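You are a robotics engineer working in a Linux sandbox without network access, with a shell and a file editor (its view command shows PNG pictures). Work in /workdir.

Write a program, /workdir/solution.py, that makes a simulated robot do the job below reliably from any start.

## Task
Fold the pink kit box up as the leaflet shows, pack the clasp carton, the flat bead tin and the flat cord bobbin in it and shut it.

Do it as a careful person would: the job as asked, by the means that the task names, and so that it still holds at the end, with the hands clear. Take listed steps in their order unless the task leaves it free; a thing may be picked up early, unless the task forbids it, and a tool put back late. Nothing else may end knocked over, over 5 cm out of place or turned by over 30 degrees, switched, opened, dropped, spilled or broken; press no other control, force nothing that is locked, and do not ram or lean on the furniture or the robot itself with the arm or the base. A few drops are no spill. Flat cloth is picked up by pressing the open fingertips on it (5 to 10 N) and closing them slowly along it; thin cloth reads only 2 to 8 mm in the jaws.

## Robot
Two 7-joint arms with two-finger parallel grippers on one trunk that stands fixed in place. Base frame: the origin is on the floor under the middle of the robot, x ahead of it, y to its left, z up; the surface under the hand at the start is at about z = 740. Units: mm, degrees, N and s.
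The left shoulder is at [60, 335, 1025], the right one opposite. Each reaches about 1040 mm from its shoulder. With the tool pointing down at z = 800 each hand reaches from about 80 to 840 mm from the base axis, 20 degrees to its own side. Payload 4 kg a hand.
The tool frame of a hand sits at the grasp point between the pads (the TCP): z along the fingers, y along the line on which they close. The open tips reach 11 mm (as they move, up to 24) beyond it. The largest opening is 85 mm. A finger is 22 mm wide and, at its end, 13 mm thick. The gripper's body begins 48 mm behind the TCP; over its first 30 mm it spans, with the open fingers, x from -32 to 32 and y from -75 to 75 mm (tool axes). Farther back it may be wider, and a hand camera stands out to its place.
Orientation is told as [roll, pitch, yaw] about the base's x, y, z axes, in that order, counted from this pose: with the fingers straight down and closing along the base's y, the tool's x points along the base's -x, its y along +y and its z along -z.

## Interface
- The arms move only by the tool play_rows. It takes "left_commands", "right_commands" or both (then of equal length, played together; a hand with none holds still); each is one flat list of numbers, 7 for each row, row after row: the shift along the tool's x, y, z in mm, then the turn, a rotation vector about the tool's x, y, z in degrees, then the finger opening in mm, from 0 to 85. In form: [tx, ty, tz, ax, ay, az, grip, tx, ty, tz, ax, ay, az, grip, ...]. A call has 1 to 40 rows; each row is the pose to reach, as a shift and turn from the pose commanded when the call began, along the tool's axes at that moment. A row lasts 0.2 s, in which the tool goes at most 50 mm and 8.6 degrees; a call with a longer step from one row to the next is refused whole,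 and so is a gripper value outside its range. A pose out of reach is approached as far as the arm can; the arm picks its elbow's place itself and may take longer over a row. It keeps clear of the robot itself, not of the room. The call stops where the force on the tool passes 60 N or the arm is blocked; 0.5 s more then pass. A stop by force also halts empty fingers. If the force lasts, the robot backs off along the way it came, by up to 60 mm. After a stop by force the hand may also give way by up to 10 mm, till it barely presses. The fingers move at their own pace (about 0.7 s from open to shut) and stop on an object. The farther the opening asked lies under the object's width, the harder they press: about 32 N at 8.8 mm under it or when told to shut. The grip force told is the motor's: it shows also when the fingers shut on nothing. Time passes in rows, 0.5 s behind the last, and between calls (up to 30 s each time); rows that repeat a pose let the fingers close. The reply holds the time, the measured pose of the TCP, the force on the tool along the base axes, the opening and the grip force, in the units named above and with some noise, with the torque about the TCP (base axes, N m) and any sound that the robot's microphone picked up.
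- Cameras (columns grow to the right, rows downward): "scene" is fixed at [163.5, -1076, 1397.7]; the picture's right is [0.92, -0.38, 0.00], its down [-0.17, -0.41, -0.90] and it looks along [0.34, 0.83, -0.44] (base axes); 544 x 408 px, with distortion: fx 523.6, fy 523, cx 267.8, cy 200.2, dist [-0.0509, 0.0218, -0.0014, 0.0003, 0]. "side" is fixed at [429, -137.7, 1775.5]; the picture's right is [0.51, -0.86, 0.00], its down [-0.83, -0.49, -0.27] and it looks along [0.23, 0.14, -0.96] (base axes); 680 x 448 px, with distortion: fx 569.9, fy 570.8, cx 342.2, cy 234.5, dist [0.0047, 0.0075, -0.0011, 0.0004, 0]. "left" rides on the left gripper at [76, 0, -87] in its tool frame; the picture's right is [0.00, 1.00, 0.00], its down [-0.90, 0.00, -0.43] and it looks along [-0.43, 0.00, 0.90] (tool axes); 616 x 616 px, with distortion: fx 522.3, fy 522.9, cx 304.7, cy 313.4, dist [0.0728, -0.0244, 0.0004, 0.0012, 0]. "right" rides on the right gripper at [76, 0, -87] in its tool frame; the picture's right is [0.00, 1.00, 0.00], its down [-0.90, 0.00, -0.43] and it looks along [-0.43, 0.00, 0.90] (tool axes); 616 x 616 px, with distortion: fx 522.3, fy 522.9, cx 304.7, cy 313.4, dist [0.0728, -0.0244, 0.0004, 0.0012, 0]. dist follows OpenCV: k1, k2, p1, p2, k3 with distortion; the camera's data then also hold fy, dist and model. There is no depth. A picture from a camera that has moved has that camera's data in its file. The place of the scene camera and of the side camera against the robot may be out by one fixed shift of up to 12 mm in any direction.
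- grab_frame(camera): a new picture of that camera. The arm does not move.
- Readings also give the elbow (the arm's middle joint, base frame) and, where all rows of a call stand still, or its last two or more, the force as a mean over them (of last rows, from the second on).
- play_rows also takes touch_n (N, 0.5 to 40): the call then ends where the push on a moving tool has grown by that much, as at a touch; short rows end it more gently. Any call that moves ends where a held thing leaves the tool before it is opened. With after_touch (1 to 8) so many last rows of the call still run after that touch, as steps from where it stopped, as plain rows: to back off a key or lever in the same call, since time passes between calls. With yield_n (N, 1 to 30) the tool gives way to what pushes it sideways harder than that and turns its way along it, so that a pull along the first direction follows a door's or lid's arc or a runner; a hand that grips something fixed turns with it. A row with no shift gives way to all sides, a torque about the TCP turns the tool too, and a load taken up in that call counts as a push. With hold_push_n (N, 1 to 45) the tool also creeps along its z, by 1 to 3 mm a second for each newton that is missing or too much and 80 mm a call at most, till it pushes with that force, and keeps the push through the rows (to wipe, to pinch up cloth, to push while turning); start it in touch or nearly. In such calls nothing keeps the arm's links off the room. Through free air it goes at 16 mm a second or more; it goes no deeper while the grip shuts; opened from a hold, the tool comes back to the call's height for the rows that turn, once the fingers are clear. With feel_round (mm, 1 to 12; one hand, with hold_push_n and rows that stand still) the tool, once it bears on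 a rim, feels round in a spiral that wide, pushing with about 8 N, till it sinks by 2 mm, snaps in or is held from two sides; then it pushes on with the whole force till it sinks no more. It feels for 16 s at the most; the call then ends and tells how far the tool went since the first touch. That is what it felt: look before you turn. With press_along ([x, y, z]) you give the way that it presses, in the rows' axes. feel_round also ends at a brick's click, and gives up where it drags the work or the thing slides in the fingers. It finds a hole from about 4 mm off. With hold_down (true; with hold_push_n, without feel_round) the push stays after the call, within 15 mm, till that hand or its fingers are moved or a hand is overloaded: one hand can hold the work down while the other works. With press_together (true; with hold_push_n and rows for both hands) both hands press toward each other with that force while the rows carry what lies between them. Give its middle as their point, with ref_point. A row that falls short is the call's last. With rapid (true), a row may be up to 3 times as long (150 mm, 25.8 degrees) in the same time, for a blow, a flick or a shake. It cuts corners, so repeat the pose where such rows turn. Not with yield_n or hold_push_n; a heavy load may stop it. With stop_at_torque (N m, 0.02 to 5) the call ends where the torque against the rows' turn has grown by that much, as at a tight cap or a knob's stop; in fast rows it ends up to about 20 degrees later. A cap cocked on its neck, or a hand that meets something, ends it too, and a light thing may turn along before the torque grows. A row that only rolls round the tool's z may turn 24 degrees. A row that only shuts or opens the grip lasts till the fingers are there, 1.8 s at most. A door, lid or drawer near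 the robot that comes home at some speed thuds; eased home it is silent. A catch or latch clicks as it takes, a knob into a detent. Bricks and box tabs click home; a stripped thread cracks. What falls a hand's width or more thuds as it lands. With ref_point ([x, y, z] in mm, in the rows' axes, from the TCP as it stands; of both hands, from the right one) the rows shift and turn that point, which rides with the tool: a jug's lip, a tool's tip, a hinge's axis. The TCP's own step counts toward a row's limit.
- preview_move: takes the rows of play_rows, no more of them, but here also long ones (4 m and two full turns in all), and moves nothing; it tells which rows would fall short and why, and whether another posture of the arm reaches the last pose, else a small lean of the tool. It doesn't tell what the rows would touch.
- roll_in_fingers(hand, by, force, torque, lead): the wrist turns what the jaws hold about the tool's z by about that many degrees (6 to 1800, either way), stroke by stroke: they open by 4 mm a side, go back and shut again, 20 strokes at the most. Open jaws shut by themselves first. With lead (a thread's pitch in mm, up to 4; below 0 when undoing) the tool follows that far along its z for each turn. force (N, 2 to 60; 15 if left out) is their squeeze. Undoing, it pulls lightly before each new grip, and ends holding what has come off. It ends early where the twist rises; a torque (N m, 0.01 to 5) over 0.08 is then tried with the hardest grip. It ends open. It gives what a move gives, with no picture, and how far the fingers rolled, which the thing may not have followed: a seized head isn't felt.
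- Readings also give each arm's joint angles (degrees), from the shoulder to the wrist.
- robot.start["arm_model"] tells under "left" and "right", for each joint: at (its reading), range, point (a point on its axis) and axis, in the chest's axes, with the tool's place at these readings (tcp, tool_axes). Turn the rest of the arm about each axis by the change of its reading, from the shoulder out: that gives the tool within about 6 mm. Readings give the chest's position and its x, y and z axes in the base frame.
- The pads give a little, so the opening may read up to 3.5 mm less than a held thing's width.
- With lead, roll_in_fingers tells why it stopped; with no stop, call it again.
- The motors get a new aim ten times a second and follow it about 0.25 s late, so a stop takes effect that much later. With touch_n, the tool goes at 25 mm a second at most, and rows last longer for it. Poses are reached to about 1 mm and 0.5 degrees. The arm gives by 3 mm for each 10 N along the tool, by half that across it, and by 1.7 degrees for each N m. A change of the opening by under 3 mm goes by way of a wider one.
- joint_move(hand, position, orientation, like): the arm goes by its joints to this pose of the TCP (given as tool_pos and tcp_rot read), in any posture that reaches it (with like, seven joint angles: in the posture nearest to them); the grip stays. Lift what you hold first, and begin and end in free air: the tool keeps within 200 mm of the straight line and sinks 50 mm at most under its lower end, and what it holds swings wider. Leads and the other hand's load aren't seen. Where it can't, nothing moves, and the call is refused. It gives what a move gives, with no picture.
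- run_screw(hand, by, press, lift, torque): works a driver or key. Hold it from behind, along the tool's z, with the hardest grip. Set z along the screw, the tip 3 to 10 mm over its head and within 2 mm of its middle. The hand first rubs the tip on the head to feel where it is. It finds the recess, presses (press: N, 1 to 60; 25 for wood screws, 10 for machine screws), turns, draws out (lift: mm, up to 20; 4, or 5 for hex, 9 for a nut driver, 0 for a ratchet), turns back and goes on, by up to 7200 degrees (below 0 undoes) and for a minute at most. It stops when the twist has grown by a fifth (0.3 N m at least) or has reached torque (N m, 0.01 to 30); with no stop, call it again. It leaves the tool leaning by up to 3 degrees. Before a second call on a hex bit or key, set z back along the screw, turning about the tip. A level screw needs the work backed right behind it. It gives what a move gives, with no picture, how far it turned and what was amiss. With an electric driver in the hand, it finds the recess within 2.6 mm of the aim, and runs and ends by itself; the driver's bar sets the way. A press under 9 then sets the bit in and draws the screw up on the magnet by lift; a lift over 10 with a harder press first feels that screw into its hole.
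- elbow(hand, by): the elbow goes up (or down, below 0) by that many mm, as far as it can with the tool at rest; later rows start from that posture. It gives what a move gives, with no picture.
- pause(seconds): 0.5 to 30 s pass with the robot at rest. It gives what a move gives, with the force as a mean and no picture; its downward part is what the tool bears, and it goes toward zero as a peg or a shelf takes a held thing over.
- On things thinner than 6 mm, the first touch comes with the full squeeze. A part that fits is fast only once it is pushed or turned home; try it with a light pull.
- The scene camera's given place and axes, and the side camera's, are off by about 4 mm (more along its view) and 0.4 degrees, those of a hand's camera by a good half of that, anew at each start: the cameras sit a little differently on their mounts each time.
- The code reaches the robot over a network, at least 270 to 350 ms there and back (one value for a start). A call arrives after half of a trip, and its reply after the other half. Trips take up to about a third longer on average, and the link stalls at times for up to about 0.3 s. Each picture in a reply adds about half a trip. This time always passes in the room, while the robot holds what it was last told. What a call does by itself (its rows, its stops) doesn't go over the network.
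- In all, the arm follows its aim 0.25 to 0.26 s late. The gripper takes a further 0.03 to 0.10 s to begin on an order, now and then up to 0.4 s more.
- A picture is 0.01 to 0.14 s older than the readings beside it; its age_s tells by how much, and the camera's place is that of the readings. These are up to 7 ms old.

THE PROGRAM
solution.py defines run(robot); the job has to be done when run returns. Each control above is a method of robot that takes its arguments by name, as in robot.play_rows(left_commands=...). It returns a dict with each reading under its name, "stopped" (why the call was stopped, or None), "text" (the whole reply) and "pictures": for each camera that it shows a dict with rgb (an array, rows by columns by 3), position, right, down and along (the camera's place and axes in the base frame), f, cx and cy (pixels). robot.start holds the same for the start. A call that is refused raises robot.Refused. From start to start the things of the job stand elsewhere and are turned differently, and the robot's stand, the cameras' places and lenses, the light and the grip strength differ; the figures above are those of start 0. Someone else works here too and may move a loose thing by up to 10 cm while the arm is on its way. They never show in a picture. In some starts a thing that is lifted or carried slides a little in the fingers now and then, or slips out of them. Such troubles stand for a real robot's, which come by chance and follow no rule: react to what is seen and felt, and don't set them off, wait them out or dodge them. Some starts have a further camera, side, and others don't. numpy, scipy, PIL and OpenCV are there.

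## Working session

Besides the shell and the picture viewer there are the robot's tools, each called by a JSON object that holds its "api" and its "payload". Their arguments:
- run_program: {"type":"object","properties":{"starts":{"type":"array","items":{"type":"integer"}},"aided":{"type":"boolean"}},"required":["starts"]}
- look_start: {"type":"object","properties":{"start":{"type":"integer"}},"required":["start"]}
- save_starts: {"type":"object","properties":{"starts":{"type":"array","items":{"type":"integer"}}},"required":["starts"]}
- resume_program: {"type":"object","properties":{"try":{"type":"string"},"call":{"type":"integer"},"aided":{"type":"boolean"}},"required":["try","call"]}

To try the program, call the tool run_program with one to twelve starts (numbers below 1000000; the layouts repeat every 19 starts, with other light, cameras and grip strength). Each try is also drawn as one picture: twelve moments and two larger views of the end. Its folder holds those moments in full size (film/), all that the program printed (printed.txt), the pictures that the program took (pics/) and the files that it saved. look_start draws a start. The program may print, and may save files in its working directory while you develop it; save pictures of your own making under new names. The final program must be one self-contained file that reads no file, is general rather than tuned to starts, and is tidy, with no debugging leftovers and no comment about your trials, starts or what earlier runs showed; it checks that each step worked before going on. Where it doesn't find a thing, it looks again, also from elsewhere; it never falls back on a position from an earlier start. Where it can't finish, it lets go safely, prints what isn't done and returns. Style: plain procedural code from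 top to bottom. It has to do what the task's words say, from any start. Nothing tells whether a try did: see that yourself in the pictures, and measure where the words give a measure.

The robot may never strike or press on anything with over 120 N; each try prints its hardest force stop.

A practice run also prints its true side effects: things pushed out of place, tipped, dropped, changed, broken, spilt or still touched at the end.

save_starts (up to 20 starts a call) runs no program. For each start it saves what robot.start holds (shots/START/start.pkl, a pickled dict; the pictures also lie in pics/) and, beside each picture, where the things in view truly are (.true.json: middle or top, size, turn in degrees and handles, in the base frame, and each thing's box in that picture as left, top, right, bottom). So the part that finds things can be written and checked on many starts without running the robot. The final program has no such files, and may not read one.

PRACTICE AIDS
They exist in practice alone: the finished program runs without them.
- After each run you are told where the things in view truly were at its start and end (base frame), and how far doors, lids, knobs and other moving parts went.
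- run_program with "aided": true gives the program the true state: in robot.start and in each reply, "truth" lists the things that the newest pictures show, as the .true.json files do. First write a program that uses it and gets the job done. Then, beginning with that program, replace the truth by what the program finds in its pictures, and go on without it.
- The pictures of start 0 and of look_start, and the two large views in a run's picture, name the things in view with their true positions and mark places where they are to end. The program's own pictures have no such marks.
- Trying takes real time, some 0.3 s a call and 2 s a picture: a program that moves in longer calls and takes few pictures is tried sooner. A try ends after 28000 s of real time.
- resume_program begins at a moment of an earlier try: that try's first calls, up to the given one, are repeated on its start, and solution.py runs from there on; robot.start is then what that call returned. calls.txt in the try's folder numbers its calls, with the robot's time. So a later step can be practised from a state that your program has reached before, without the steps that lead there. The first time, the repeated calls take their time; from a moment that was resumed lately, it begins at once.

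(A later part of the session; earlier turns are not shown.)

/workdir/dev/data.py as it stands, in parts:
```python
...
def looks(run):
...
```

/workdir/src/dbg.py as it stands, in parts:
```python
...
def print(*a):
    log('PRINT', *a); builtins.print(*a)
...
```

```bash
cd /workdir && ls runs | tail -14; for d in runs/050_* runs/049_*; do echo "== $d"; grep -E "^LOOK (front|back)|^  100 |^  pressed" $d/log.txt | cut -c1-190; done
```

```text
049_start74
049_start75
050_start38
050_start53
050_start58
050_start60
050_start61
050_start62
050_start63
050_start67
050_start69
050_start70
050_start73
050_start74
== runs/050_start38
LOOK front #92 t211 n639 s0.91 [461.  23. -88.] err [ 0.4 -0.4  0.2] f=84/84 
  100 #108 t251 | l [ 66.4  29.2 196.2] F[-1  0  0] | bw=93 lid=12 box [ 0 -1  1] -0 t0
LOOK back #118 t280 n608 s0.88 [460.  23. -88.] err [ 0.8 -0.1  0.5] b=39/39 
  pressed #126 t312 | l [-0.3 12.5 33.9] F[ 2  2 10] | r [173.1   1.2   4.4] F[ 1 -2 28] g83.0 | bw=147 fw=82 lbe=-24 lid=4 rbe=-24 box [ 0 -1  1] -1 t0
LOOK back #136 t339 n631 s0.86 [458.  24. -89.] err [ 0.9 -0.2  0.7] b=85/85 
== runs/050_start53
LOOK front #104 t251 n647 s0.89 [461.  23. -91.] err [1.  0.6 0. ] f=84/84 
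  100 #118 t288 | l [ 66.6  29.3 195.2] F[0 1 0] | bw=96 lid=8 box [ 0 -1  1] -0 t0
LOOK back #128 t315 n606 s0.86 [461.  24. -91.] err [ 0.6 -0.   0.4] b=40/40 
  pressed #136 t346 | l [ 1.  12.1 33.5] F[2 2 9] | r [171.9  -0.6   4.6] F[-1 -2 28] g83.3 | bw=147 lbe=-25 lid=2 rbe=-25 box [ 0 -1  1] -0 t0
LOOK back #147 t374 n614 s0.86 [460.  23. -91.] err [1.  0.6 0.5] b=84/84 
== runs/050_start58
LOOK front #92 t205 n644 s0.89 [461.  21. -90.] err [-0.6  0.9 -0.3] f=84/84 
  100 #105 t242 | l [ 65.9  28.9 194.2] F[0 0 1] | bw=96 lid=8 box [0 1 1] 0 t0
LOOK back #115 t270 n604 s0.87 [461.  22. -90.] err [-1.4  0.4  0.1] b=42/42 
  pressed #124 t303 | l [ 0.5 13.3 33.9] F[1 3 9] | r [172.1  -1.9   4.7] F[ 2 -2 29] g84.1 | bw=147 lbe=-26 lid=2 rbe=-26 box [0 0 1] -0 t0
LOOK back #135 t332 n604 s0.85 [460.  22. -90.] err [-0.7  0.3  0.1] b=85/85 
== runs/050_start60
LOOK front #71 t182 n632 s0.90 [477.  20. -92.] err [ 0.2 -1.7  0.1] f=84/84 
  100 #86 t221 | l [ 66.1  28.6 196. ] F[0 0 0] | bw=96 lid=8 box [-2 -1  1] -0 t0
LOOK back #96 t249 n598 s0.86 [476.  20. -92.] err [ 0.8 -1.2  0.5] b=40/40 
  pressed #104 t280 | l [-0.2 11.7 33.8] F[0 3 8] | r [172.7  -0.4   4.8] F[ 1  0 27] g82.6 | bw=147 lbe=-26 lid=2 rbe=-26 box [-1 -1  1] -0 t0
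LOOK back #115 t308 n602 s0.86 [476.  20. -92.] err [ 0.2 -1.   0.4] b=85/85 
== runs/050_start61
LOOK front #91 t199 n644 s0.86 [469.  19. -88.] err [-0.4 -0.2 -0.2] f=84/84 
  100 #110 t247 | l [ 65.6  27.7 195.1] F[ 0  1 -1] | bw=92 lid=15 tf=1 box [ 0 -1  1] 0 t0
LOOK back #120 t275 n601 s0.82 [468.  19. -88.] err [-0.2  0.5  0.3] b=39/38 
  pressed #129 t308 | l [-0.6 12.2 34.6] F[ 1  2 11] | r [172.2  -1.3   3.7] F[ 1 -2 30] g86.2 | bw=147 fw=80 lbe=-25 lid=5 rbe=-25 box [1 0 1] -0 t0
LOOK back #139 t334 n592 s0.78 [468.  19. -88.] err [-0.9 -0.1  0.2] b=85/85 
== runs/050_start62
LOOK front #91 t202 n651 s0.90 [462.  22. -92.] err [0.7 0.3 0. ] f=85/85 
  100 #105 t240 | l [ 65.6  29.4 194. ] F[0 0 1] | bw=96 lid=8 box [-1 -2  1] 1 t0
LOOK back #115 t268 n612 s0.88 [461.  22. -91.] err [ 1.4  0.7 -0.5] b=42/42 
  pressed #124 t301 | l [ 0.5 12.3 33.6] F[ 2  2 10] | r [172.2  -1.8   4.5] F[ 0 -1 30] g82.5 | bw=147 lbe=-25 lid=2 rbe=-25 box [ 1 -1  1] 1 t0
LOOK back #135 t329 n599 s0.87 [460.  23. -92.] err [1.4 0.1 0.1] b=84/84 
== runs/050_start63
LOOK front #80 t180 n642 s0.88 [459.  22. -91.] err [-0.4  0.5  0. ] f=84/84 
  100 #100 t232 | l [ 65.2  28.6 194.1] F[0 1 1] | bw=90 lid=17 tf=1 box [-1 -1  1] 1 t0
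LOOK back #110 t259 n582 s0.09 NONE
LOOK back #113 t274 n1148 s-0.03 NONE
LOOK back #116 t290 n1522 s0.01 NONE
== runs/050_start67
LOOK front #100 t220 n648 s0.89 [459.  17. -89.] err [-0.7  0.5  0.3] f=84/84 
  100 #115 t259 | l [ 65.2  29.3 194.7] F[0 1 1] | bw=96 lid=8 box [0 0 1] 1 t0
LOOK back #125 t288 n612 s0.86 [458.  17. -88.] err [-0.6  0.7 -0.2] b=41/41 
  pressed #133 t321 | l [-1.4 12.3 34.5] F[-1  4  8] | r [171.3   0.8   4.6] F[ 1 -3 29] g83.5 | bw=147 lbe=-26 lid=2 rbe=-26 box [1 1 1] 0 t0
LOOK back #144 t349 n625 s0.84 [458.  17. -88.] err [-0.8  0.9 -0.2] b=85/85 
== runs/050_start69
LOOK front #71 t177 n615 s0.84 [457.   4. -92.] err [-1.3 -0.5 -0.2] f=84/84 
  100 #86 t217 | l [ 65.4  28.4 193.7] F[0 1 0] | bw=95 lid=11 box [0 0 1] 0 t0
LOOK back #96 t248 n593 s0.87 [456.   4. -92.] err [-0.9 -0.   0.3] b=40/40 
  pressed #105 t283 | l [-0.5 11.8 34.3] F[ 1  3 10] | r [171.3  -2.9   4.2] F[ 1 -1 29] g85.5 | bw=148 fw=81 lbe=-27 lid=3 rbe=-27 box [0 1 1] 1 t0
LOOK back #116 t310 n665 s0.82 [456.   4. -92.] err [-1.9 -0.6  0.4] b=85/85 
== runs/050_start70
LOOK front #82 t178 n647 s0.89 [459.  18. -90.] err [-0.8  1.2  0.1] f=85/85 
  100 #101 t229 | l [ 66.3  29.5 194.7] F[0 1 1] | bw=96 lid=8 tf=1 box [0 0 1] 1 t0
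LOOK back #111 t256 n607 s0.86 [458.  19. -89.] err [-1.2  0.9 -0.2] b=40/40 
  pressed #119 t286 | l [ 0.7 13.2 33.5] F[1 5 9] | r [172.5  -0.8   4.7] F[ 1 -2 28] g84.1 | bw=148 lbe=-26 lid=2 rbe=-26 box [1 0 1] 0 t0
LOOK back #129 t311 n618 s0.83 [457.  19. -89.] err [-0.5  0.6 -0.1] b=85/85 
== runs/050_start73
LOOK front #94 t206 n638 s0.91 [459.  18. -92.] err [0.5 0.5 0. ] f=84/84 
  100 #109 t245 | l [ 67.2  28.7 195.7] F[0 1 1] | bw=96 lid=8 box [ 1 -1  1] 1 t0
LOOK back #119 t274 n600 s0.88 [459.  18. -91.] err [ 0.4  0.8 -0.6] b=40/40 
  pressed #127 t305 | l [ 0.9 11.4 33.1] F[ 3  1 10] | r [170.9  -0.3   4.9] F[ 0 -2 28] g84.6 | bw=148 fw=82 lbe=-28 lid=1 rbe=-28 rlw=-3 box [1 0 1] 1 t0
LOOK back #138 t333 n624 s0.87 [459.  18. -91.] err [ 0.   0.3 -0.6] b=85/85 
== runs/050_start74
LOOK front #105 t234 n636 s0.90 [459.  23. -92.] err [ 0.2  0.6 -0.2] f=84/84 
  100 #120 t274 | l [ 64.2  28.9 194.2] F[0 0 0] | bw=95 lid=10 box [ 1 -1  1] 0 t0
LOOK back #130 t301 n594 s0.87 [458.  23. -92.] err [0.8 0.5 0.1] b=32/32 
  100 #139 t326 | l [ 65.3  27.6 194.4] F[0 1 1] | bw=97 lid=8 box [ 1 -1  1] -0 t0
LOOK back #149 t355 n604 s0.86 [458.  23. -92.] err [0.7 0.6 0.2] b=43/43 
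  pressed #157 t386 | l [-1.3 13.4 32.6] F[1 4 8] | r [170.2  -2.3   4.8] F[ 0 -2 29] g83.1 | bw=147 lbe=-25 lid=3 rbe=-25 box [ 1 -1  1] -0 t0
LOOK back #168 t414 n597 s0.87 [457.  23. -92.] err [1.2 0.5 0.3] b=85/85 
== runs/049_start57
LOOK front #91 t214 n613 s0.78 [460.  22. -90.] err [ 0.4 -1.2 -0.2] f=85/85 
  100 #105 t254 | l [ 66.8  27.3 192.7] F[0 0 2] | bw=96 lid=9 box [-1 -1  1] 0 t0
LOOK back #115 t282 n581 s0.75 [459.  22. -90.] err [-0.1 -0.9  0.4] b=40/40 
  pressed #123 t317 | l [ 0.5 12.2 32.2] F[ 3  3 10] | r [170.6  -1.5   4.1] F[ 0 -1 29] g85.8 | bw=148 fw=82 lbe=-28 lid=1 rbe=-28 box [-1  0  1] -0 t0
LOOK back #133 t344 n551 s0.62 [458.  21. -90.] err [ 0.2 -0.5  0.4] b=86/86 
== runs/049_start59
LOOK front #91 t208 n647 s0.87 [429.  21. -91.] err [ 0.1  0.4 -0.5] f=84/84 
  100 #105 t245 | l [ 66.5  29.4 195.2] F[0 1 0] | bw=93 lid=13 box [-1  0  1] 0 t0
LOOK back #115 t273 n610 s0.84 [429.  22. -91.] err [-0.3  0.3 -0.1] b=39/39 
  pressed #122 t303 | l [ 0.1 12.9 33.5] F[ 1  2 10] | r [173.2  -0.5   3.8] F[ 1 -2 29] g86.4 | bw=148 fw=80 lbe=-26 lid=4 rbe=-26 box [1 0 1] 0 t0
LOOK back #133 t331 n617 s0.76 [428.  22. -91.] err [-0.   0.5 -0.3] b=85/86 
== runs/049_start60
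LOOK front #56 t136 n684 s0.90 [472.  23. -91.] err [-0.1 -1.4  0. ] f=0/0 
LOOK front #82 t214 n638 s0.90 [473.  23. -92.] err [-0.2 -0.5  0.3] f=84/84 
  100 #96 t254 | l [ 66.6  28.9 195.2] F[ 0  0 -1] | bw=96 lid=8 box [-2 -1  1] 1 t0
LOOK back #106 t283 n599 s0.87 [472.  24. -92.] err [ 0.5 -1.1  0.7] b=40/40 
  pressed #114 t314 | l [ 0.3 12.1 33.9] F[3 1 9] | r [172.4  -1.5   4.9] F[ 0 -1 28] g83.3 | bw=147 lbe=-26 lid=2 rbe=-26 box [-1 -1  1] 0 t0
LOOK back #125 t342 n603 s0.85 [471.  23. -91.] err [ 0.7 -0.5 -0.2] b=85/85 
== runs/049_start64
LOOK front #113 t245 n642 s0.89 [519.  21. -91.] err [-0.  -0.7  0.5] f=84/84 
  100 #127 t282 | l [ 65.4  29.3 195. ] F[0 1 1] | bw=94 lid=10 box [-2 -1  1] 0 t0
LOOK back #137 t310 n598 s0.88 [517.  21. -90.] err [ 0.5 -0.3  0.2] b=40/40 
  pressed #144 t342 | l [-0.7 11.4 34.7] F[0 2 9] | r [172.9  -0.3   4.8] F[ 1 -2 28] g83.7 | bw=147 lbe=-25 lid=3 rbe=-25 box [ 0 -1  1] -0 t0
LOOK back #154 t368 n598 s0.85 [517.  21. -90.] err [ 0. -1. -0.] b=85/85 
== runs/049_start65
LOOK front #103 t239 n647 s0.91 [458.  20. -91.] err [ 1.1  0.9 -0. ] f=84/84 
  100 #123 t291 | l [ 66.   29.2 195.6] F[0 1 0] | bw=89 lid=18 tf=1 box [ 1 -1  1] 1 t0
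LOOK back #133 t320 n608 s0.89 [458.  20. -90.] err [ 0.5  1.3 -0.5] b=38/37 
  pressed #142 t354 | l [-0.4 12.3 34.3] F[ 1  3 11] | r [172.5  -2.4   4.3] F[ 0 -1 30] g83.4 | bw=146 fw=79 lbe=-24 lid=6 rbe=-24 box [1 0 1] 1 t0
LOOK back #152 t382 n580 s0.84 [458.  20. -90.] err [ 0.2  1.3 -0.4] b=85/86 
== runs/049_start66
LOOK front #90 t219 n641 s0.89 [517.  21. -92.] err [0.5 0.6 0.6] f=84/84 
  100 #104 t258 | l [ 65.1  30.2 195.8] F[0 1 1] | bw=94 lid=10 box [ 1 -1  1] 0 t0
LOOK back #114 t286 n598 s0.89 [516.  21. -91.] err [0.7 0.3 0.1] b=41/41 
  pressed #123 t319 | l [ 0.  11.7 34.4] F[ 0  3 10] | r [172.4  -2.4   4.3] F[ 0 -1 28] g85.6 | bw=147 lbe=-25 lid=3 rbe=-25 box [ 1 -1  1] -0 t0
LOOK back #133 t345 n596 s0.87 [516.  20. -91.] err [ 0.2  0.5 -0. ] b=85/85 
== runs/049_start68
LOOK front #79 t188 n650 s0.90 [461.  21. -91.] err [ 0.2  0.1 -0.3] f=85/85 
  100 #93 t228 | l [ 66.4  29.1 195.1] F[1 2 1] | bw=96 lid=8 box [ 0 -1  1] 0 t0
LOOK back #103 t255 n606 s0.89 [460.  21. -91.] err [0.8 0.4 0.1] b=40/40 
  pressed #111 t288 | l [ 1.1 12.  33.5] F[ 3  2 10] | r [173.3  -1.3   4.6] F[-1 -2 30] g84.5 | bw=147 lbe=-26 lid=2 rbe=-26 box [ 0 -1  1] -0 t0
LOOK back #121 t314 n612 s0.87 [460.  21. -91.] err [ 0.3 -0.3  0.1] b=85/85 
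== runs/049_start71
LOOK front #77 t189 n645 s0.88 [462.  30. -92.] err [ 0.1 -0.4 -0.5] f=84/84 
  100 #91 t228 | l [ 67.   28.9 194.7] F[0 0 0] | bw=96 lid=8 box [0 0 1] 0 t0
LOOK back #101 t256 n606 s0.86 [462.  30. -92.] err [-0.4 -0.1 -0. ] b=41/41 
  pressed #108 t287 | l [-0.  13.2 33. ] F[2 3 9] | r [171.9  -1.5   4.9] F[ 0 -3 28] g83.3 | bw=148 lbe=-26 lid=2 rbe=-26 box [ 0 -1  1] 0 t0
LOOK back #119 t314 n612 s0.84 [461.  30. -92.] err [-0.3 -0.2 -0. ] b=85/85 
== runs/049_start72
LOOK front #105 t271 n646 s0.87 [463.  24. -92.] err [-0.1 -1.   0.5] f=84/84 
  100 #118 t309 | l [ 64.6  28.7 195.5] F[-1  1  0] | bw=95 lid=10 box [-1 -1  1] 1 t0
LOOK back #128 t337 n605 s0.85 [462.  24. -91.] err [-0.3 -0.4  0. ] b=40/40 
  pressed #136 t371 | l [ 0.4 12.4 34.6] F[ 1  3 10] | r [171.9  -1.1   3.7] F[ 1 -1 26] g86.3 | bw=147 fw=82 lbe=-26 lid=3 rbe=-26 box [-1  0  1] -0 t0
LOOK back #147 t399 n604 s0.82 [462.  25. -91.] err [-0.4 -1.2  0. ] b=85/85 
== runs/049_start74
LOOK front #103 t234 n652 s0.89 [460.  21. -92.] err [ 0.6  1.3 -0.1] f=85/85 
  100 #123 t285 | l [ 64.9  28.8 197. ] F[0 0 0] | bw=84 lid=25 tf=2 box [ 0 -2  1] 1 t0
LOOK back #133 t312 n619 s0.87 [459.  22. -91.] err [ 0.6  1.2 -0.3] b=35/35 
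  pressed #140 t342 | l [ 1.6 13.8 32.7] F[ 2  4 10] | r [171.   -2.2   4.3] F[-1 -2 28] g83.0 | bw=146 fw=78 lbe=-23 lid=7 rbe=-23 rlw=-4 box [ 1 -2  1] 0 t0
LOOK back #150 t368 n594 s0.87 [458.  22. -91.] err [0.5 0.6 0. ] b=86/86 
== runs/049_start75
LOOK front #89 t205 n652 s0.90 [472.  18. -91.] err [0.2 0.6 0.1] f=85/85 
  100 #103 t245 | l [ 65.6  27.9 193.2] F[-1  1  0] | bw=96 lid=9 box [0 0 1] 1 t0
LOOK back #113 t273 n616 s0.86 [472.  19. -90.] err [-0.2 -0.1 -0.5] b=42/42 
  pressed #120 t303 | l [-0.1 12.5 34.1] F[0 5 8] | r [171.8   0.2   4.9] F[ 0 -2 28] g83.7 | bw=147 lbe=-25 lid=3 rbe=-25 box [0 0 1] 0 t0
LOOK back #130 t330 n616 s0.85 [472.  18. -90.] err [-0.4  0.7 -0.4] b=85/85 
```

```bash
cd /workdir && sed -n '/^LOOK front #80/,$p' runs/050_start63/log.txt | cut -c1-220; echo ======; sed -n '/^LOOK front #105/,/^LOOK back #168/p' runs/050_start74/log.txt | cut -c1-220; ls runs/050_start63 runs/050_start63/film; sed -n 95,118p runs/050_start63/calls.txt | cut -c1-200
```

```text
LOOK front #80 t180 n642 s0.88 [459.  22. -91.] err [-0.4  0.5  0. ] f=84/84 
    hold [ 2.1  0.4 16.9]
    hold [ 2.  -3.3 23.7]
    hold [ 3.1 -3.7 27. ]
    hold [ 0.3 -0.3 27.8]
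  held #87 t195 | l [232.3 200.1 148.9] F[0 0 0] | r [ -1.1 -11.8   4.1] F[ 0  0 28] g85.6 | fw=84 lfe=-12 rfe=-12 box [-1  0  1] -0 t0
    tip #89 t198 | l [103.8 228.6   0.1] F[0 1 3] |  box [-1  0  1] -0 t0
    feel 2.0 #90 t200 | l [106.1 224.7   0.2] F[-1  7  1] |  box [-1  0  1] -0 t0
    push 3.9 #91 t201 | l [107.2 224.   -0. ] F[-1  7  0] |  box [-1 -1  1] -0 t0
  lift1 #92 t207 | l [104.7 171.7 110.9] F[-1  0  1] | bw=6 lid=4 box [-1 -1  1] 1 t0
    tip #94 t212 | l [105.3 229.3  -0. ] F[0 1 1] |  box [-1 -1  1] 1 t0
    feel 2.0 #95 t213 | l [106.1 222.6   0.2] F[-1  3  0] |  box [-1 -1  1] 1 t0
    push 6.7 #96 t215 | l [107.5 221.2   0.8] F[1 9 1] |  box [-1 -2  1] 1 t0
  lift1 #97 t220 | l [107.1 171.1 107.8] F[ 3  4 -1] | bw=38 lid=12 llw=18 tf=-6 box [-1 -1  1] 1 t0
  under #99 t227 | l [ 70.3 246.1  10.1] F[-1  0  0] | bw=13 lid=6 llw=5 tf=-2 box [-1 -1  1] 1 t0
  100 #100 t232 | l [ 65.2  28.6 194.1] F[0 1 1] | bw=90 lid=17 tf=1 box [-1 -1  1] 1 t0
   J  l [   4   19  -20   90    7   73 -115] r [  30   19    7   89   -3   73 -113]
   J  l [-26  37 -86  95  37  83 117] r [  0  20 -43  92  14  73 133]
LOOK back #110 t259 n582 s0.09 NONE
   J  l [ -24    3  -38  108   -4   52 -100] r [  11    2  -10  108   -2   51 -111]
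LOOK back #113 t274 n1148 s-0.03 NONE
   J  l [-18  37 -85  70  38 103 125] r [  4  24 -41  66  15  95 138]
LOOK back #116 t290 n1522 s0.01 NONE
PRINT Stopped, because the box could not be made out. Not done: folding the box up, packing the clasp carton, packing the flat bead tin, packing the flat cord bobbin, shutting the box.
END #116 t290 x=455 y=25 y=-91 f=77 b=29 lid=6 t=1 lfe=-12 lbe=0 low=0 lwt=0 liw=-0 lw=4 rfe=-12 rbe=0 row=0 rwt=1 riw=0 rw=0
======
LOOK front #105 t234 n636 s0.90 [459.  23. -92.] err [ 0.2  0.6 -0.2] f=84/84 
    hold [ 0.6  2.8 17. ]
    hold [ 2.8 -5.  25.2]
    hold [ 0.8 -3.  25.5]
    hold [ 1.5 -3.4 26.1]
  held #112 t249 | l [230.4 197.6 151.1] F[ 0 -1  0] | r [ -0.5 -12.3   4. ] F[ 2 -3 26] g85.7 | fw=84 lfe=-12 rfe=-12 box [ 1 -1  1] 0 t0
    tip #114 t253 | l [105.7 231.    0.1] F[1 0 4] |  box [ 1 -1  1] 0 t0
    feel 2.0 #115 t254 | l [106.  223.3   0.1] F[-1  5  0] |  box [ 1 -1  1] 0 t0
    push 4.6 #116 t256 | l [107.  222.6   0.2] F[0 9 0] |  box [ 1 -1  1] 0 t0
  lift1 #117 t261 | l [106.6 174.7 113.2] F[1 6 4] | bw=35 lid=15 llw=8 box [ 1 -1  1] 0 t0
  under #119 t269 | l [ 67.2 248.7  13. ] F[2 2 0] | bw=10 lid=2 llw=1 box [ 1 -1  1] 0 t0
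  100 #120 t274 | l [ 64.2  28.9 194.2] F[0 0 0] | bw=95 lid=10 box [ 1 -1  1] 0 t0
   J  l [   3   20  -22   89    7   73 -113] r [  28   18    4   89   -1   73 -116]
   J  l [-26  40 -88  95  40  85 116] r [ -3  22 -49  92  17  74 129]
LOOK back #130 t301 n594 s0.87 [458.  23. -92.] err [0.8 0.5 0.1] b=32/32 
    hold [ 4.2 -0.7 19.8]
    hold [ 3.3 -3.  23.8]
    hold [ 2.2 -4.6 26.1]
  held #136 t315 | l [228.9 200.6 150.7] F[0 0 0] | r [  2.3 -11.4   4.3] F[ 2 -5 26] g85.5 | bw=33 box [ 1 -1  1] -0 t0
  under #138 t321 | l [ 68.8 249.   10.7] F[0 0 0] | lid=1 box [ 1 -1  1] -0 t0
  100 #139 t326 | l [ 65.3  27.6 194.4] F[0 1 1] | bw=97 lid=8 box [ 1 -1  1] -0 t0
   J  l [  -1   20  -28   89   10   74 -116] r [  30   18    6   89   -2   73 -115]
   J  l [-25  44 -94  95  44  89 111] r [  0  20 -43  93  14  73 132]
LOOK back #149 t355 n604 s0.86 [458.  23. -92.] err [0.7 0.6 0.2] b=43/43 
    hold [-3.2 -2.8 23.5]
    hold [-4.  -1.5 27. ]
    hold [ 0.6 -1.7 30.5]
  flap #155 t374 | l [180.6 238.4  47.2] F[1 0 0] | r [170.2  -2.1   4.9] F[ 1 -2 30] g83.1 | bw=43 box [ 1 -1  2] -0 t0
  pressed #157 t386 | l [-1.3 13.4 32.6] F[1 4 8] | r [170.2  -2.3   4.8] F[ 0 -2 29] g83.1 | bw=147 lbe=-25 lid=3 rbe=-25 box [ 1 -1  1] -0 t0
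    !! left tool
   J  l [   2   19  -22   89    7   73 -114] r [  31   18    9   89   -3   73 -114]
   J  l [-26  40 -89  95  40  85 115] r [  1  20 -43  92  15  73 132]
LOOK back #168 t414 n597 s0.87 [457.  23. -92.] err [1.2 0.5 0.3] b=85/85 
runs/050_start63:
calls.txt
film
film.png
log.txt
looks.jsonl
pics
printed.txt
solution.py

runs/050_start63/film:
00_0s.png
01_28s.png
02_45s.png
03_59s.png
04_78s.png
05_99s.png
06_123s.png
07_147s.png
08_181s.png
09_207s.png
10_250s.png
11_291s.png
95 213.2 s play_rows
96 214.6 s play_rows
97 220.0 s play_rows
98 223.8 s play_rows
99 226.8 s play_rows
100 231.6 s play_rows
101 235.6 s play_rows
102 237.8 s play_rows
103 239.9 s play_rows
104 242.1 s play_rows
105 250.1 s play_rows
106 250.4 s grab_frame
107 250.9 s grab_frame
108 259.1 s play_rows
109 259.4 s grab_frame
110 259.9 s grab_frame
111 273.9 s play_rows
112 274.2 s grab_frame
113 274.7 s grab_frame
114 289.7 s play_rows
115 290.0 s grab_frame
116 290.5 s grab_frame
```

```bash
cd /workdir && python3 -c "
from PIL import Image
a=[Image.open('runs/050_start63/film/'+n) for n in ('09_207s.png','10_250s.png')]
b=[Image.open('runs/050_start74/film/'+n) for n in sorted(__import__('os').listdir('runs/050_start74/film'))[2:4]]
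print([x.size for x in a])
w,h=a[0].size
m=Image.new('RGB',(2*w,h))
for i,x in enumerate(a): m.paste(x,(i*w,0))
m.save('pics/m.png')
"; ls runs/050_start63/pics | tail -8
```

```text
[(640, 400), (640, 400)]
141_left.json
141_left.png
142_right.json
142_right.png
145_left.json
145_left.png
146_right.json
146_right.png
```

View /workdir/pics/m.png

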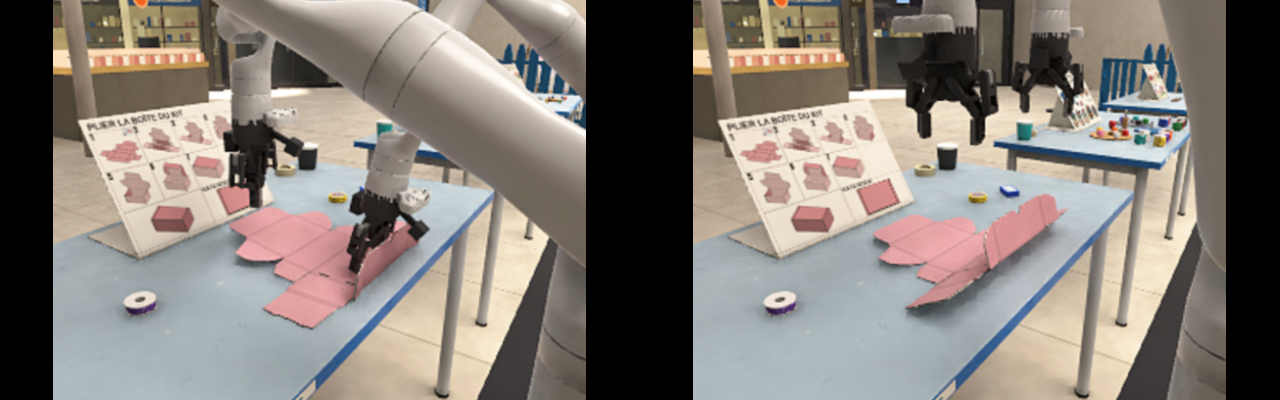

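```bash
cd /workdir && cat dev/v3.py; echo -----; cat dev/data.py; echo -----; cat dev/mock2.py; echo -----; cat mk.py; cat dev/sub.py; for d in runs/050_* runs/049_*; do echo "$d $(grep -E '^LOOK lid' $d/log.txt | sed 's/.*err//' | tr '\n' ';')"; done
```

```text
import sys,time; sys.path.insert(0,'/workdir/dev')
from data import *
def env(d):
    g={'compare':lambda b,t:b}; exec(''.join(open(f'/workdir/{d}/{n}.py').read() for n in ('1_motion','2_vision')),g); g['draw_blank'](); return g
o,n=env('src_old'),env('src')
def setup(g,l):
    S=g.get('state') or g['S']; S['fast']=S['settled']=set(l['fast'])
    for h in g['HANDS']: S['lens',h]=S['mount',h]=np.array(l['lens'][h]); S['table colour',h]=l['colour'][h]
    return [g['digest'](c['name'],c) for c in map(load,l['hand files'])]
for run in sys.argv[1:]:
    worst=0;k=0
    for l in looks(run):
        if not l['hand files']: continue
        if l['tag']=='look' and 'blank' not in l['touched']:
            if 'calib' in l['touched']: r=[g['fit_box'](setup(g,l),l['before'],[],(8,4,3),True) for g in (o,n)]
            else: r=[g['judge_box'](setup(g,l),l['before'],l['touched']) for g in (o,n)]
            if r[0] is None: assert r[1] is None; continue
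            worst=max(worst,*[abs(r[0][x]-r[1][x]) for x in r[0]]); k+=1
        elif l['tag']=='item' and l['found']:
            r=[g['spot'](l['name'],setup(g,l),l['found']) for g in (o,n)]; worst=max(worst,np.abs(r[0]-r[1]).max()); k+=1
    print(run,k,worst)
-----
import json, glob, os, numpy as np
from PIL import Image
def load(f):
    c=json.load(open(f.replace('.png','.json'))); c['rgb']=np.array(Image.open(f).convert('RGB')); c['file']=f; c['name']=f.split('_')[-1][:-4]; return c
def looks(run):
    files=[f for f in sorted(glob.glob(run+'/pics/*.png'),key=lambda f:int(os.path.basename(f).split('_')[0])) if not os.path.basename(f).startswith('000')]
    L=[json.loads(l) for l in open(run+'/looks.jsonl')]; i=0
    for l in L:
        l['files']=[]
        for s in l['shots']:
            while not files[i].endswith(s.split('_')[1]+'.png'): i+=1
            l['files'].append(files[i]); i+=1
        l['hand files']=[f for f in l['files'] if f.endswith(('left.png','right.png'))]
    return L
-----
"""dry run with stubbed vision: python3 dev/mock2.py START"""
import sys, pickle, json, os, glob, numpy as np
from scipy.spatial.transform import Rotation as Rt
k=sys.argv[1]
st=pickle.load(open(f'/workdir/shots/{k}/start.pkl','rb'))
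TR={t['name']:t for f in glob.glob(f'/workdir/shots/{k}/pics/*.true.json') for t in json.load(open(f))['things']}
import hashlib; H=hashlib.md5(); ALL=[]
D=np.diag([-1.,1,-1])
class Robot:
    class Refused(Exception): pass
    def __init__(s):
        s.start=st; s.r=dict(s.start,stopped=None,text='',time=0.); s.n=0; s.pics=0
        s.p={h:(np.array(st[h+'_tool_pos']),Rt.from_euler('xyz',st[h+'_tcp_rot'],degrees=True).as_matrix()@D) for h in('left','right')}
    def play_rows(s,**kw):
        s.n+=1; far=0; H.update(repr([(k,np.round(v,2)+0.) for k,v in sorted(kw.items())]).encode()); ALL.append(kw)
        for h in s.p:
            if h+'_commands' in kw:
                rows=np.array(kw[h+'_commands']).reshape(-1,7); p,R=s.p[h]; last=(p,R)
                if not(0<len(rows)<=40 and rows[:,6].min()>=0 and rows[:,6].max()<=85): raise Exception('rows')
                for r in rows:
                    q=(p+R@r[:3],R@Rt.from_rotvec(r[3:6],degrees=True).as_matrix())
                    if np.linalg.norm(q[0]-last[0])>50 or np.degrees(Rt.from_matrix(q[1]@last[1].T).magnitude())>8.6: raise Exception('step')
                    last=q; far=max(far,np.linalg.norm(q[0]-310*q[1][:,2]-[60,335 if h=='left' else -335,1025]))
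                s.p[h]=last; s.r[h+'_tool_pos']=list(last[0]); s.r[h+'_tcp_rot']=list(Rt.from_matrix(last[1]@D).as_euler('xyz',degrees=True))
                s.r[h+'_ft_force']=[0,4,30.]; s.r[h+'_gripper_force']=30; s.r['text']='click'; s.r[h+'_grip_width']=rows[-1,6]+10*(rows[-1,6] in (40,46,28))
        if far>730:
            f=sys._getframe(3); print('call',s.n,'wrist',round(far),f.f_code.co_name,f.f_lineno)
        s.r['time']+=len(rows)*.2+.85
        return dict(s.r)
    def joint_move(s,**k): return dict(s.r)
    def grab_frame(s,camera): s.pics+=1; return dict(s.r)
os.chdir('/tmp'); r=Robot(); g={}; exec(compile(open(os.environ.get('SOL','/workdir/solution.py')).read(),'/workdir/solution.py','exec'),g); S=g.get('state') or g.get('S', g.get('state'))
E={0:(353,847),1:(362,850),2:(253,734),3:(309,795),4:(306,772),5:(359,844),6:(353,831),7:(440,927),8:(334,819),9:(440,931),10:(362,825),11:(349,822),12:(362,837),13:(353,834),14:(342,812),15:(347,834),16:(347,834),17:(300,759),18:(294,778)}
W={n:np.array([*t['centre'][:2],t['yaw']],float) for n,t in TR.items() if 'yaw' in t and 'centre' in t}
def spot(name,*a): S['score']=1; return W[name].copy()
def judge(shots,box,touched):
    S['score']=[1]; new={n:(40 if n=='back' and box[n]<10 else 45 if 'outer' in n else 90) for n in touched}
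    new.update({n.replace('wall top','outer wall'):90 for n in touched if 'top' in n}); return {**box,**new}
def seek(shots,box,*a): return {**box,**dict(zip(('x','y','yaw'),W['pink kit box']))}
_sd,_pick,_drag=g['set_down'],g['pick'],g['drag']; cur=[0]
def pick(name,*a): cur[0]=name; return _pick(name,*a)
def sd(hand,u,v,floor,cam,*a):
    W[cur[0]][:2]=(S['origin']+S['axes']@[g['SIDE'][hand]*u,v,0])[:2]; print('  put',cur[0],W[cur[0]][:2]); return _sd(hand,u,v,floor,cam,*a)
def drag(b): _drag(b); W['pink kit box']=np.array([*S['origin'][:2],W['pink kit box'][2]-np.clip(b[2],-80,80)])
g.update(digest=lambda *a:{},spot=spot,judge_box=judge,seek_box=seek,fit_box=lambda s,b,*a,**k:b,agreement=lambda *a:np.ones(100),free_depth=lambda s:E[int(k)],pick=pick,set_down=sd,drag=drag)
g['run'](r); print(k,'ok',r.n,'calls',r.pics,'pics',round(r.r['time']),'s',H.hexdigest()[:8])
pickle.dump(ALL,open('/tmp/all_%s.pkl'%('old' if 'SOL' in os.environ else 'new'),'wb'))
-----
"""python3 mk.py dev [extra.py] | final"""
import sys, glob, re
s=''.join(open(f).read() for f in sorted(glob.glob('/workdir/src/[0-9]_*.py')))
if sys.argv[1]=='final':
    s='\n'.join(l for l in s.split('\n') if not (l.endswith('#D') or re.match(r'\s*(st|log|note)\(',l)))
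else:
    s+=open('/workdir/src/dbg.py').read()
    for f in sys.argv[2:]: s+='\n'+open(f).read()
open('/workdir/solution.py','w').write(s); compile(s,'s','exec'); print(len(s.split('\n')),'lines')
def sub(f,*pairs):
    p='/workdir/src/'+f; s=open(p).read()
    for a,b in zip(pairs[::2],pairs[1::2]):
        assert s.count(a)==1,(f,a,s.count(a)); s=s.replace(a,b)
    open(p,'w').write(s)
def swap(f,start,end,new):
    p='/workdir/src/'+f; s=open(p).read(); a=s.index(start); b=s.index(end,a) if end else len(s)
    open(p,'w').write(s[:a]+new+s[b:])
runs/050_start38  [ 1.5 -0.4  0.8] b=91/91 lid=86/91 ; [ 1.3 -0.1  0.6] b=90/91 lid=87/92 ;
runs/050_start53  [1.  0.1 0.2] b=90/91 lid=97/91 ; [1.3 1.  0.1] b=90/91 lid=97/92 ;
runs/050_start58  [-0.2  0.9 -0.2] b=90/91 lid=97/92 ; [-0.4  1.1 -0.8] b=90/91 lid=97/92 ;
runs/050_start60  [ 0.2 -1.   0.2] b=90/91 lid=97/91 ; [ 0.7 -1.5  0.4] b=90/91 lid=97/92 ;
runs/050_start61  [-0.2  0.4  0. ] b=87/88 lid=97/94 ; [-0.2  0.2  0.3] b=87/88 lid=97/94 ;
runs/050_start62  [ 1.3  0.  -0.6] b=90/91 lid=97/91 ; [ 1.7  0.9 -0.1] b=90/91 lid=97/92 ;
runs/050_start63 
runs/050_start67  [-0.9  0.4  0. ] b=91/91 lid=86/91 ; [-1.1  0.8  0. ] b=90/91 lid=87/92 ;
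runs/050_start69  [-0.6  0.1  0.1] b=91/91 lid=85/91 MISMATCH; [-0.6 -0.2  0.2] b=90/91 lid=97/92 ;
runs/050_start70  [-0.5  0.8 -0.7] b=90/91 lid=97/91 ; [-0.5  0.8 -0.4] b=90/91 lid=97/92 ;
runs/050_start73  [ 0.6  0.1 -0.7] b=90/91 lid=97/83 MISMATCH; [ 0.7  1.  -0.4] b=90/91 lid=97/92 ;
runs/050_start74  [ 1.2  1.  -0.2] b=90/91 lid=97/91 ; [ 1.3  0.9 -0. ] b=90/91 lid=97/92 ;
runs/049_start57  [ 0.7 -0.3  0.5] b=90/91 lid=97/91 ; [ 0.3 -0.6 -0.1] b=89/90 lid=97/92 ;
runs/049_start59  [ 0.   1.2 -0.7] b=91/91 lid=86/91 ; [-0.5  1.2 -0.5] b=90/91 lid=88/92 ;
runs/049_start60  [ 0.5 -0.8  0.6] b=90/91 lid=97/91 ; [ 1.2 -0.9  0.8] b=90/91 lid=97/92 ;
runs/049_start64  [ 0.9 -0.4  0.3] b=90/91 lid=97/91 ; [ 0.8 -0.4 -0.2] b=90/91 lid=97/92 ;
runs/049_start65  [ 0.5  0.7 -0.2] b=88/85 lid=97/94 ; [1.3 1.4 0.4] b=88/89 lid=97/94 ;
runs/049_start66  [1.2 1.3 0. ] b=89/91 lid=97/92 ; [ 1.2  0.6 -0.2] b=89/91 lid=97/92 ;
runs/049_start68  [ 1.4 -0.2 -0. ] b=90/91 lid=97/91 ; [ 1.3 -0.1 -0.2] b=90/91 lid=97/92 ;
runs/049_start71  [-0.  -0.7  0.1] b=91/91 lid=86/91 ; [ 0.1 -0.6  0.1] b=90/91 lid=97/92 ;
runs/049_start72  [ 0.4 -0.2  0.3] b=90/91 lid=97/91 ; [ 0.6 -0.4  0.3] b=90/91 lid=97/92 ;
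runs/049_start74 
runs/049_start75  [0.5 0.5 0.1] b=90/91 lid=97/91 ; [0.1 0.2 0.2] b=90/91 lid=97/92 ;
```

```bash
cd /workdir && cat > dev/v4.py <<'EOF'
import sys,time; sys.path.insert(0,'/workdir/dev')
from data import *
import cv2
def env(d='src'):
    g={'compare':lambda b,t:b}; exec(''.join(open(f'/workdir/{d}/{n}.py').read() for n in ('1_motion','2_vision')),g); g['draw_blank'](); return g
g=env()
def setup(l):
    S=g['state']; S['settled']=set(l['fast'])
    for h in g['HANDS']: S['mount',h]=np.array(l['lens'][h]); S['table colour',h]=l['colour'][h]
    return [g['digest'](c['name'],c) for c in map(load,l['hand files'])]
TN = {'front': 'front wall', 'back': 'back wall', 'tuck': 'tuck flap', 'left wing': 'left lid wing', 'right wing': 'right lid wing'}
def true_box(l):
    T=l['truth']; b=T['pink kit box']
    return {'x': b['centre'][0], 'y': b['centre'][1], 'yaw': b['yaw'], **{n: T.get('pink kit box ' + TN.get(n, n), {'now': 0})['now'] for n in g['CREASES']}}
def overlay(shot,box,span=6):
    im=np.ascontiguousarray(shot['rgb']).copy()
    _,_,px,_=g['visible_edges'](shot,box); off=g['match_edges'](shot,box,span)[4]
    for p,o in zip(px,off): cv2.circle(im,(int(round(p[0])),int(round(p[1]))),2,(0,0,255) if np.isnan(o) else (0,255,0),-1)
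    return im
EOF
python3 - <<'EOF'
exec(open('/workdir/dev/v4.py').read())
L=[l for l in looks('runs/050_start73') if l['tag']=='look' and 'lid' in l['touched']]
rows=[]
for l in L:
    shots=setup(l); box={**l['box'],'lid':true_box(l)['lid']}
    print({k:round(v) for k,v in true_box(l).items()}); print({k:round(v) for k,v in l['box'].items()})
    rows.append(np.hstack([overlay(s,box) for s in (shots[0],shots[1],shots[4])]))
    print([(a,round(float(g['agreement'](shots,{**box,'lid':a},6).sum()))) for a in range(75,99,2)])
Image.fromarray(np.vstack(rows)).resize((1500,1000)).save('pics/m.png')
EOF
```

```text
{'x': 455, 'y': 17, 'yaw': -91, 'front': 84, 'back': 91, 'lid': 83, 'tuck': 94, 'left front ear': 90, 'left back ear': 90, 'left outer wall': 90, 'left wall top': 84, 'left inner wall': 95, 'left wing': 90, 'right front ear': 90, 'right back ear': 90, 'right outer wall': 90, 'right wall top': 88, 'right inner wall': 91, 'right wing': 95}
{'x': 456, 'y': 17, 'yaw': -92, 'front': 84, 'back': 90, 'lid': 97, 'tuck': 88, 'left front ear': 90, 'left back ear': 90, 'left outer wall': 90, 'left wall top': 87, 'left inner wall': 93, 'left wing': 91, 'right front ear': 90, 'right back ear': 90, 'right outer wall': 90, 'right wall top': 87, 'right inner wall': 93, 'right wing': 95}
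[(75, 375), (77, 392), (79, 439), (81, 478), (83, 516), (85, 549), (87, 559), (89, 519), (91, 572), (93, 573), (95, 574), (97, 576)]
{'x': 457, 'y': 17, 'yaw': -92, 'front': 89, 'back': 91, 'lid': 92, 'tuck': 88, 'left front ear': 90, 'left back ear': 90, 'left outer wall': 90, 'left wall top': 84, 'left inner wall': 95, 'left wing': 90, 'right front ear': 90, 'right back ear': 90, 'right outer wall': 90, 'right wall top': 88, 'right inner wall': 91, 'right wing': 91}
{'x': 458, 'y': 18, 'yaw': -92, 'front': 90, 'back': 90, 'lid': 97, 'tuck': 81, 'left front ear': 90, 'left back ear': 90, 'left outer wall': 90, 'left wall top': 87, 'left inner wall': 93, 'left wing': 91, 'right front ear': 90, 'right back ear': 90, 'right outer wall': 90, 'right wall top': 87, 'right inner wall': 93, 'right wing': 95}
[(75, 250), (77, 282), (79, 307), (81, 351), (83, 392), (85, 418), (87, 524), (89, 582), (91, 607), (93, 625), (95, 683), (97, 652)]
```

View /workdir/pics/m.png

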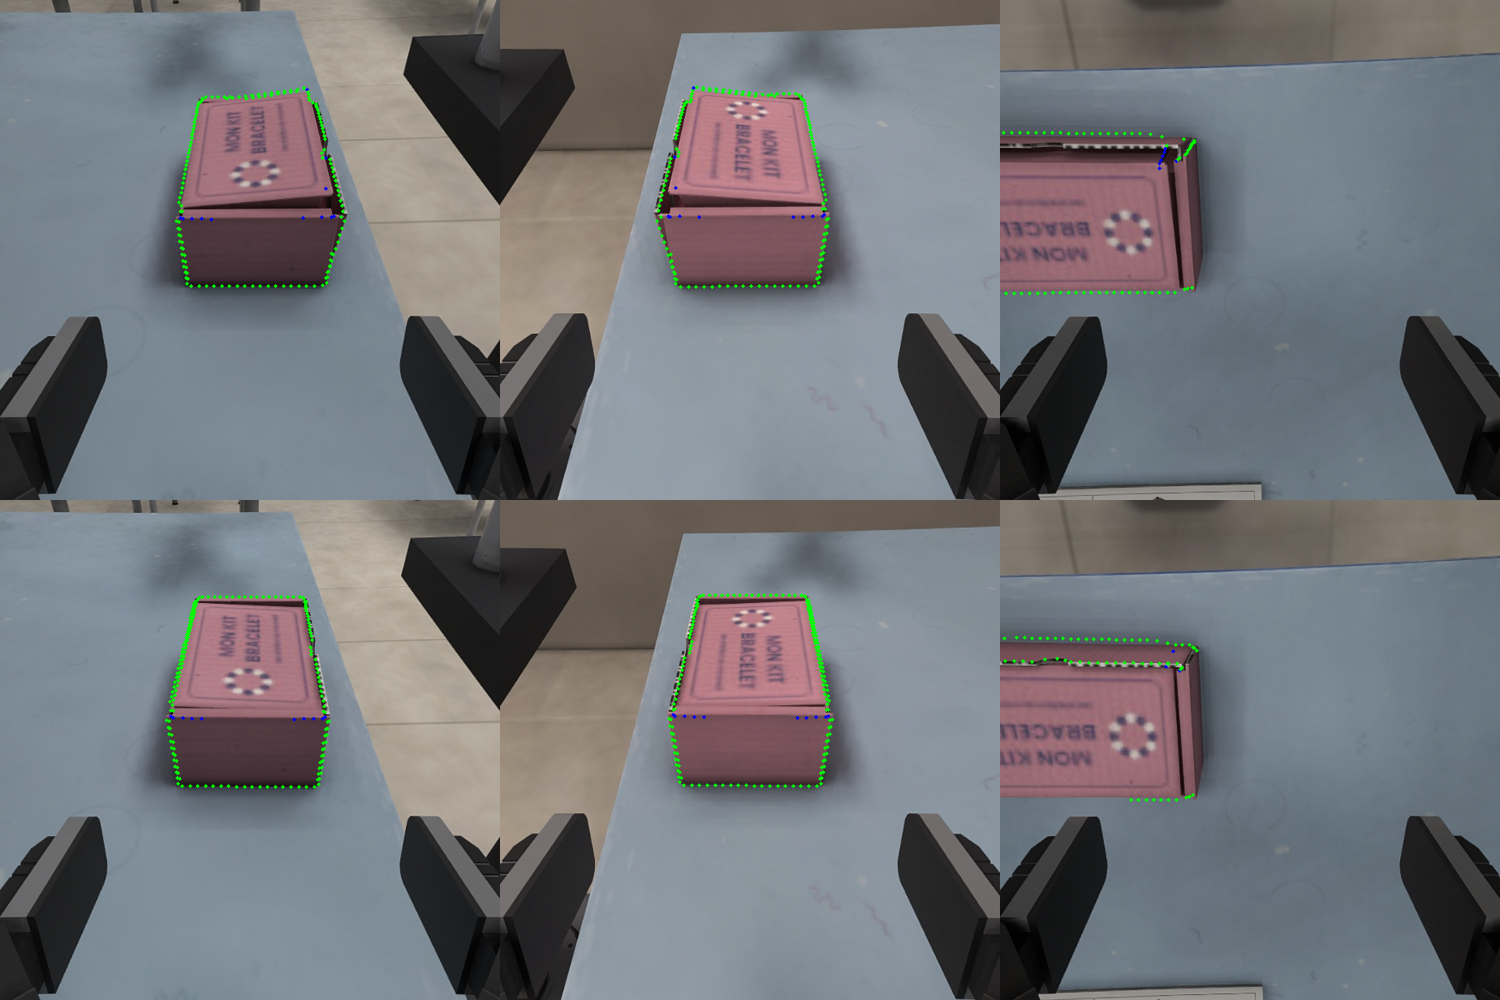

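```bash
cd /workdir && python3 - <<'EOF'
exec(open('/workdir/dev/v4.py').read())
def skyline(shot,box):
    v,w=np.meshgrid(np.arange(-48.0,49,2),np.arange(55.0,110,0.5),indexing='ij')
    pts=np.stack([np.full_like(v,-g['SIDE'][shot['name']]*93),v,w],-1)@g['turn']([0,0,box['yaw']]).T+[box['x'],box['y'],740]
    pink=g['sample'](shot['pink'],g['project'](shot,pts))
    top=55+0.5*np.array([np.flatnonzero(r>0.5).max() if (r>0.5).any() else 0 for r in pink])
    return top
for run in sorted(glob.glob('runs/050_*')+glob.glob('runs/049_*')+glob.glob('runs/048_*')):
    try: L=[l for l in looks(run) if l['tag']=='look' and 'lid' in l['touched'] and l['box']]
    except Exception as e: print(run,e); continue
    for l in L:
        shots=setup(l); t=true_box(l)
        s=[skyline(x,l['box']) for x in shots[:2]]
        print(run[5:],round(t['back']+t['lid']),'est',round(l['box']['back']+l['box']['lid']),[(float(np.median(x[:8])),float(np.median(x[-10:-2]))) for x in s])
EOF
```

```text
048_start39 176 est 176 [(71.0, 71.0), (71.0, 71.5)]
048_start39 182 est 177 [(71.25, 71.0), (71.5, 71.5)]
048_start39 182 est 182 [(71.25, 71.0), (71.5, 72.0)]
048_start42 182 est 177 [(71.0, 71.25), (71.25, 71.5)]
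048_start43 182 est 176 [(70.5, 71.0), (72.0, 72.0)]
048_start44 183 est 177 [(70.0, 70.5), (71.5, 72.0)]
048_start46 182 est 177 [(71.5, 71.5), (71.0, 71.0)]
048_start48 183 est 177 [(71.5, 71.5), (71.0, 71.5)]
048_start49 182 est 177 [(70.5, 70.5), (72.0, 72.0)]
048_start50 182 est 177 [(70.5, 71.0), (71.5, 71.5)]
048_start51 182 est 177 [(71.0, 71.0), (70.5, 71.0)]
048_start54 180 est 176 [(71.0, 71.0), (71.5, 71.5)]
049_start57 182 est 187 [(71.75, 71.5), (71.0, 71.5)]
049_start57 182 est 186 [(71.5, 71.5), (71.5, 71.5)]
049_start59 182 est 177 [(70.0, 70.5), (72.0, 71.5)]
049_start59 182 est 178 [(70.5, 70.5), (72.0, 72.0)]
049_start60 182 est 187 [(72.0, 71.5), (70.5, 71.0)]
049_start60 182 est 187 [(72.0, 72.0), (70.5, 71.0)]
049_start64 182 est 187 [(70.5, 70.5), (71.0, 71.5)]
049_start64 182 est 187 [(71.0, 70.75), (71.5, 71.5)]
049_start65 178 est 185 [(70.5, 70.5), (72.0, 72.0)]
049_start65 182 est 185 [(71.0, 71.0), (71.5, 71.5)]
049_start66 182 est 186 [(71.75, 71.5), (72.0, 72.0)]
049_start66 182 est 186 [(71.5, 71.0), (72.0, 72.0)]
049_start68 182 est 187 [(71.0, 71.0), (71.75, 72.0)]
049_start68 182 est 187 [(71.5, 71.5), (72.0, 72.0)]
049_start71 182 est 177 [(71.0, 71.5), (71.5, 71.5)]
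049_start71 182 est 187 [(71.0, 71.5), (71.0, 71.0)]
049_start72 182 est 187 [(71.0, 71.0), (71.5, 71.5)]
049_start72 183 est 187 [(71.0, 71.0), (71.5, 72.0)]
049_start75 182 est 187 [(71.0, 71.5), (71.5, 71.5)]
049_start75 182 est 187 [(71.0, 71.0), (71.5, 71.5)]
050_start38 182 est 177 [(71.0, 71.0), (71.5, 72.0)]
050_start38 182 est 177 [(71.5, 71.0), (71.5, 72.0)]
050_start53 182 est 187 [(71.5, 71.0), (71.5, 72.0)]
050_start53 182 est 187 [(71.0, 71.0), (72.0, 72.0)]
050_start58 182 est 187 [(70.5, 70.5), (71.5, 71.5)]
050_start58 182 est 187 [(70.5, 71.0), (72.0, 71.5)]
050_start60 182 est 187 [(71.5, 71.5), (71.0, 71.0)]
050_start60 182 est 187 [(72.0, 71.5), (71.0, 71.0)]
050_start61 182 est 184 [(70.5, 70.5), (71.0, 71.5)]
050_start61 182 est 184 [(70.0, 70.0), (71.5, 71.75)]
050_start62 182 est 187 [(71.0, 71.5), (72.0, 72.0)]
050_start62 182 est 187 [(71.0, 71.0), (71.5, 71.5)]
050_start67 182 est 177 [(71.0, 71.0), (71.5, 71.5)]
050_start67 182 est 178 [(71.0, 71.0), (71.5, 71.5)]
050_start69 182 est 176 [(71.0, 71.0), (71.5, 71.0)]
050_start69 182 est 187 [(70.5, 70.5), (71.5, 71.0)]
050_start70 182 est 187 [(70.75, 70.5), (72.0, 72.0)]
050_start70 182 est 187 [(70.5, 70.5), (72.0, 72.0)]
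050_start73 174 est 187 [(75.5, 71.0), (75.75, 71.5)]
050_start73 182 est 187 [(71.5, 71.5), (72.0, 72.0)]
050_start74 182 est 187 [(70.5, 71.0), (72.0, 72.0)]
050_start74 182 est 187 [(70.5, 71.0), (71.5, 71.5)]
```

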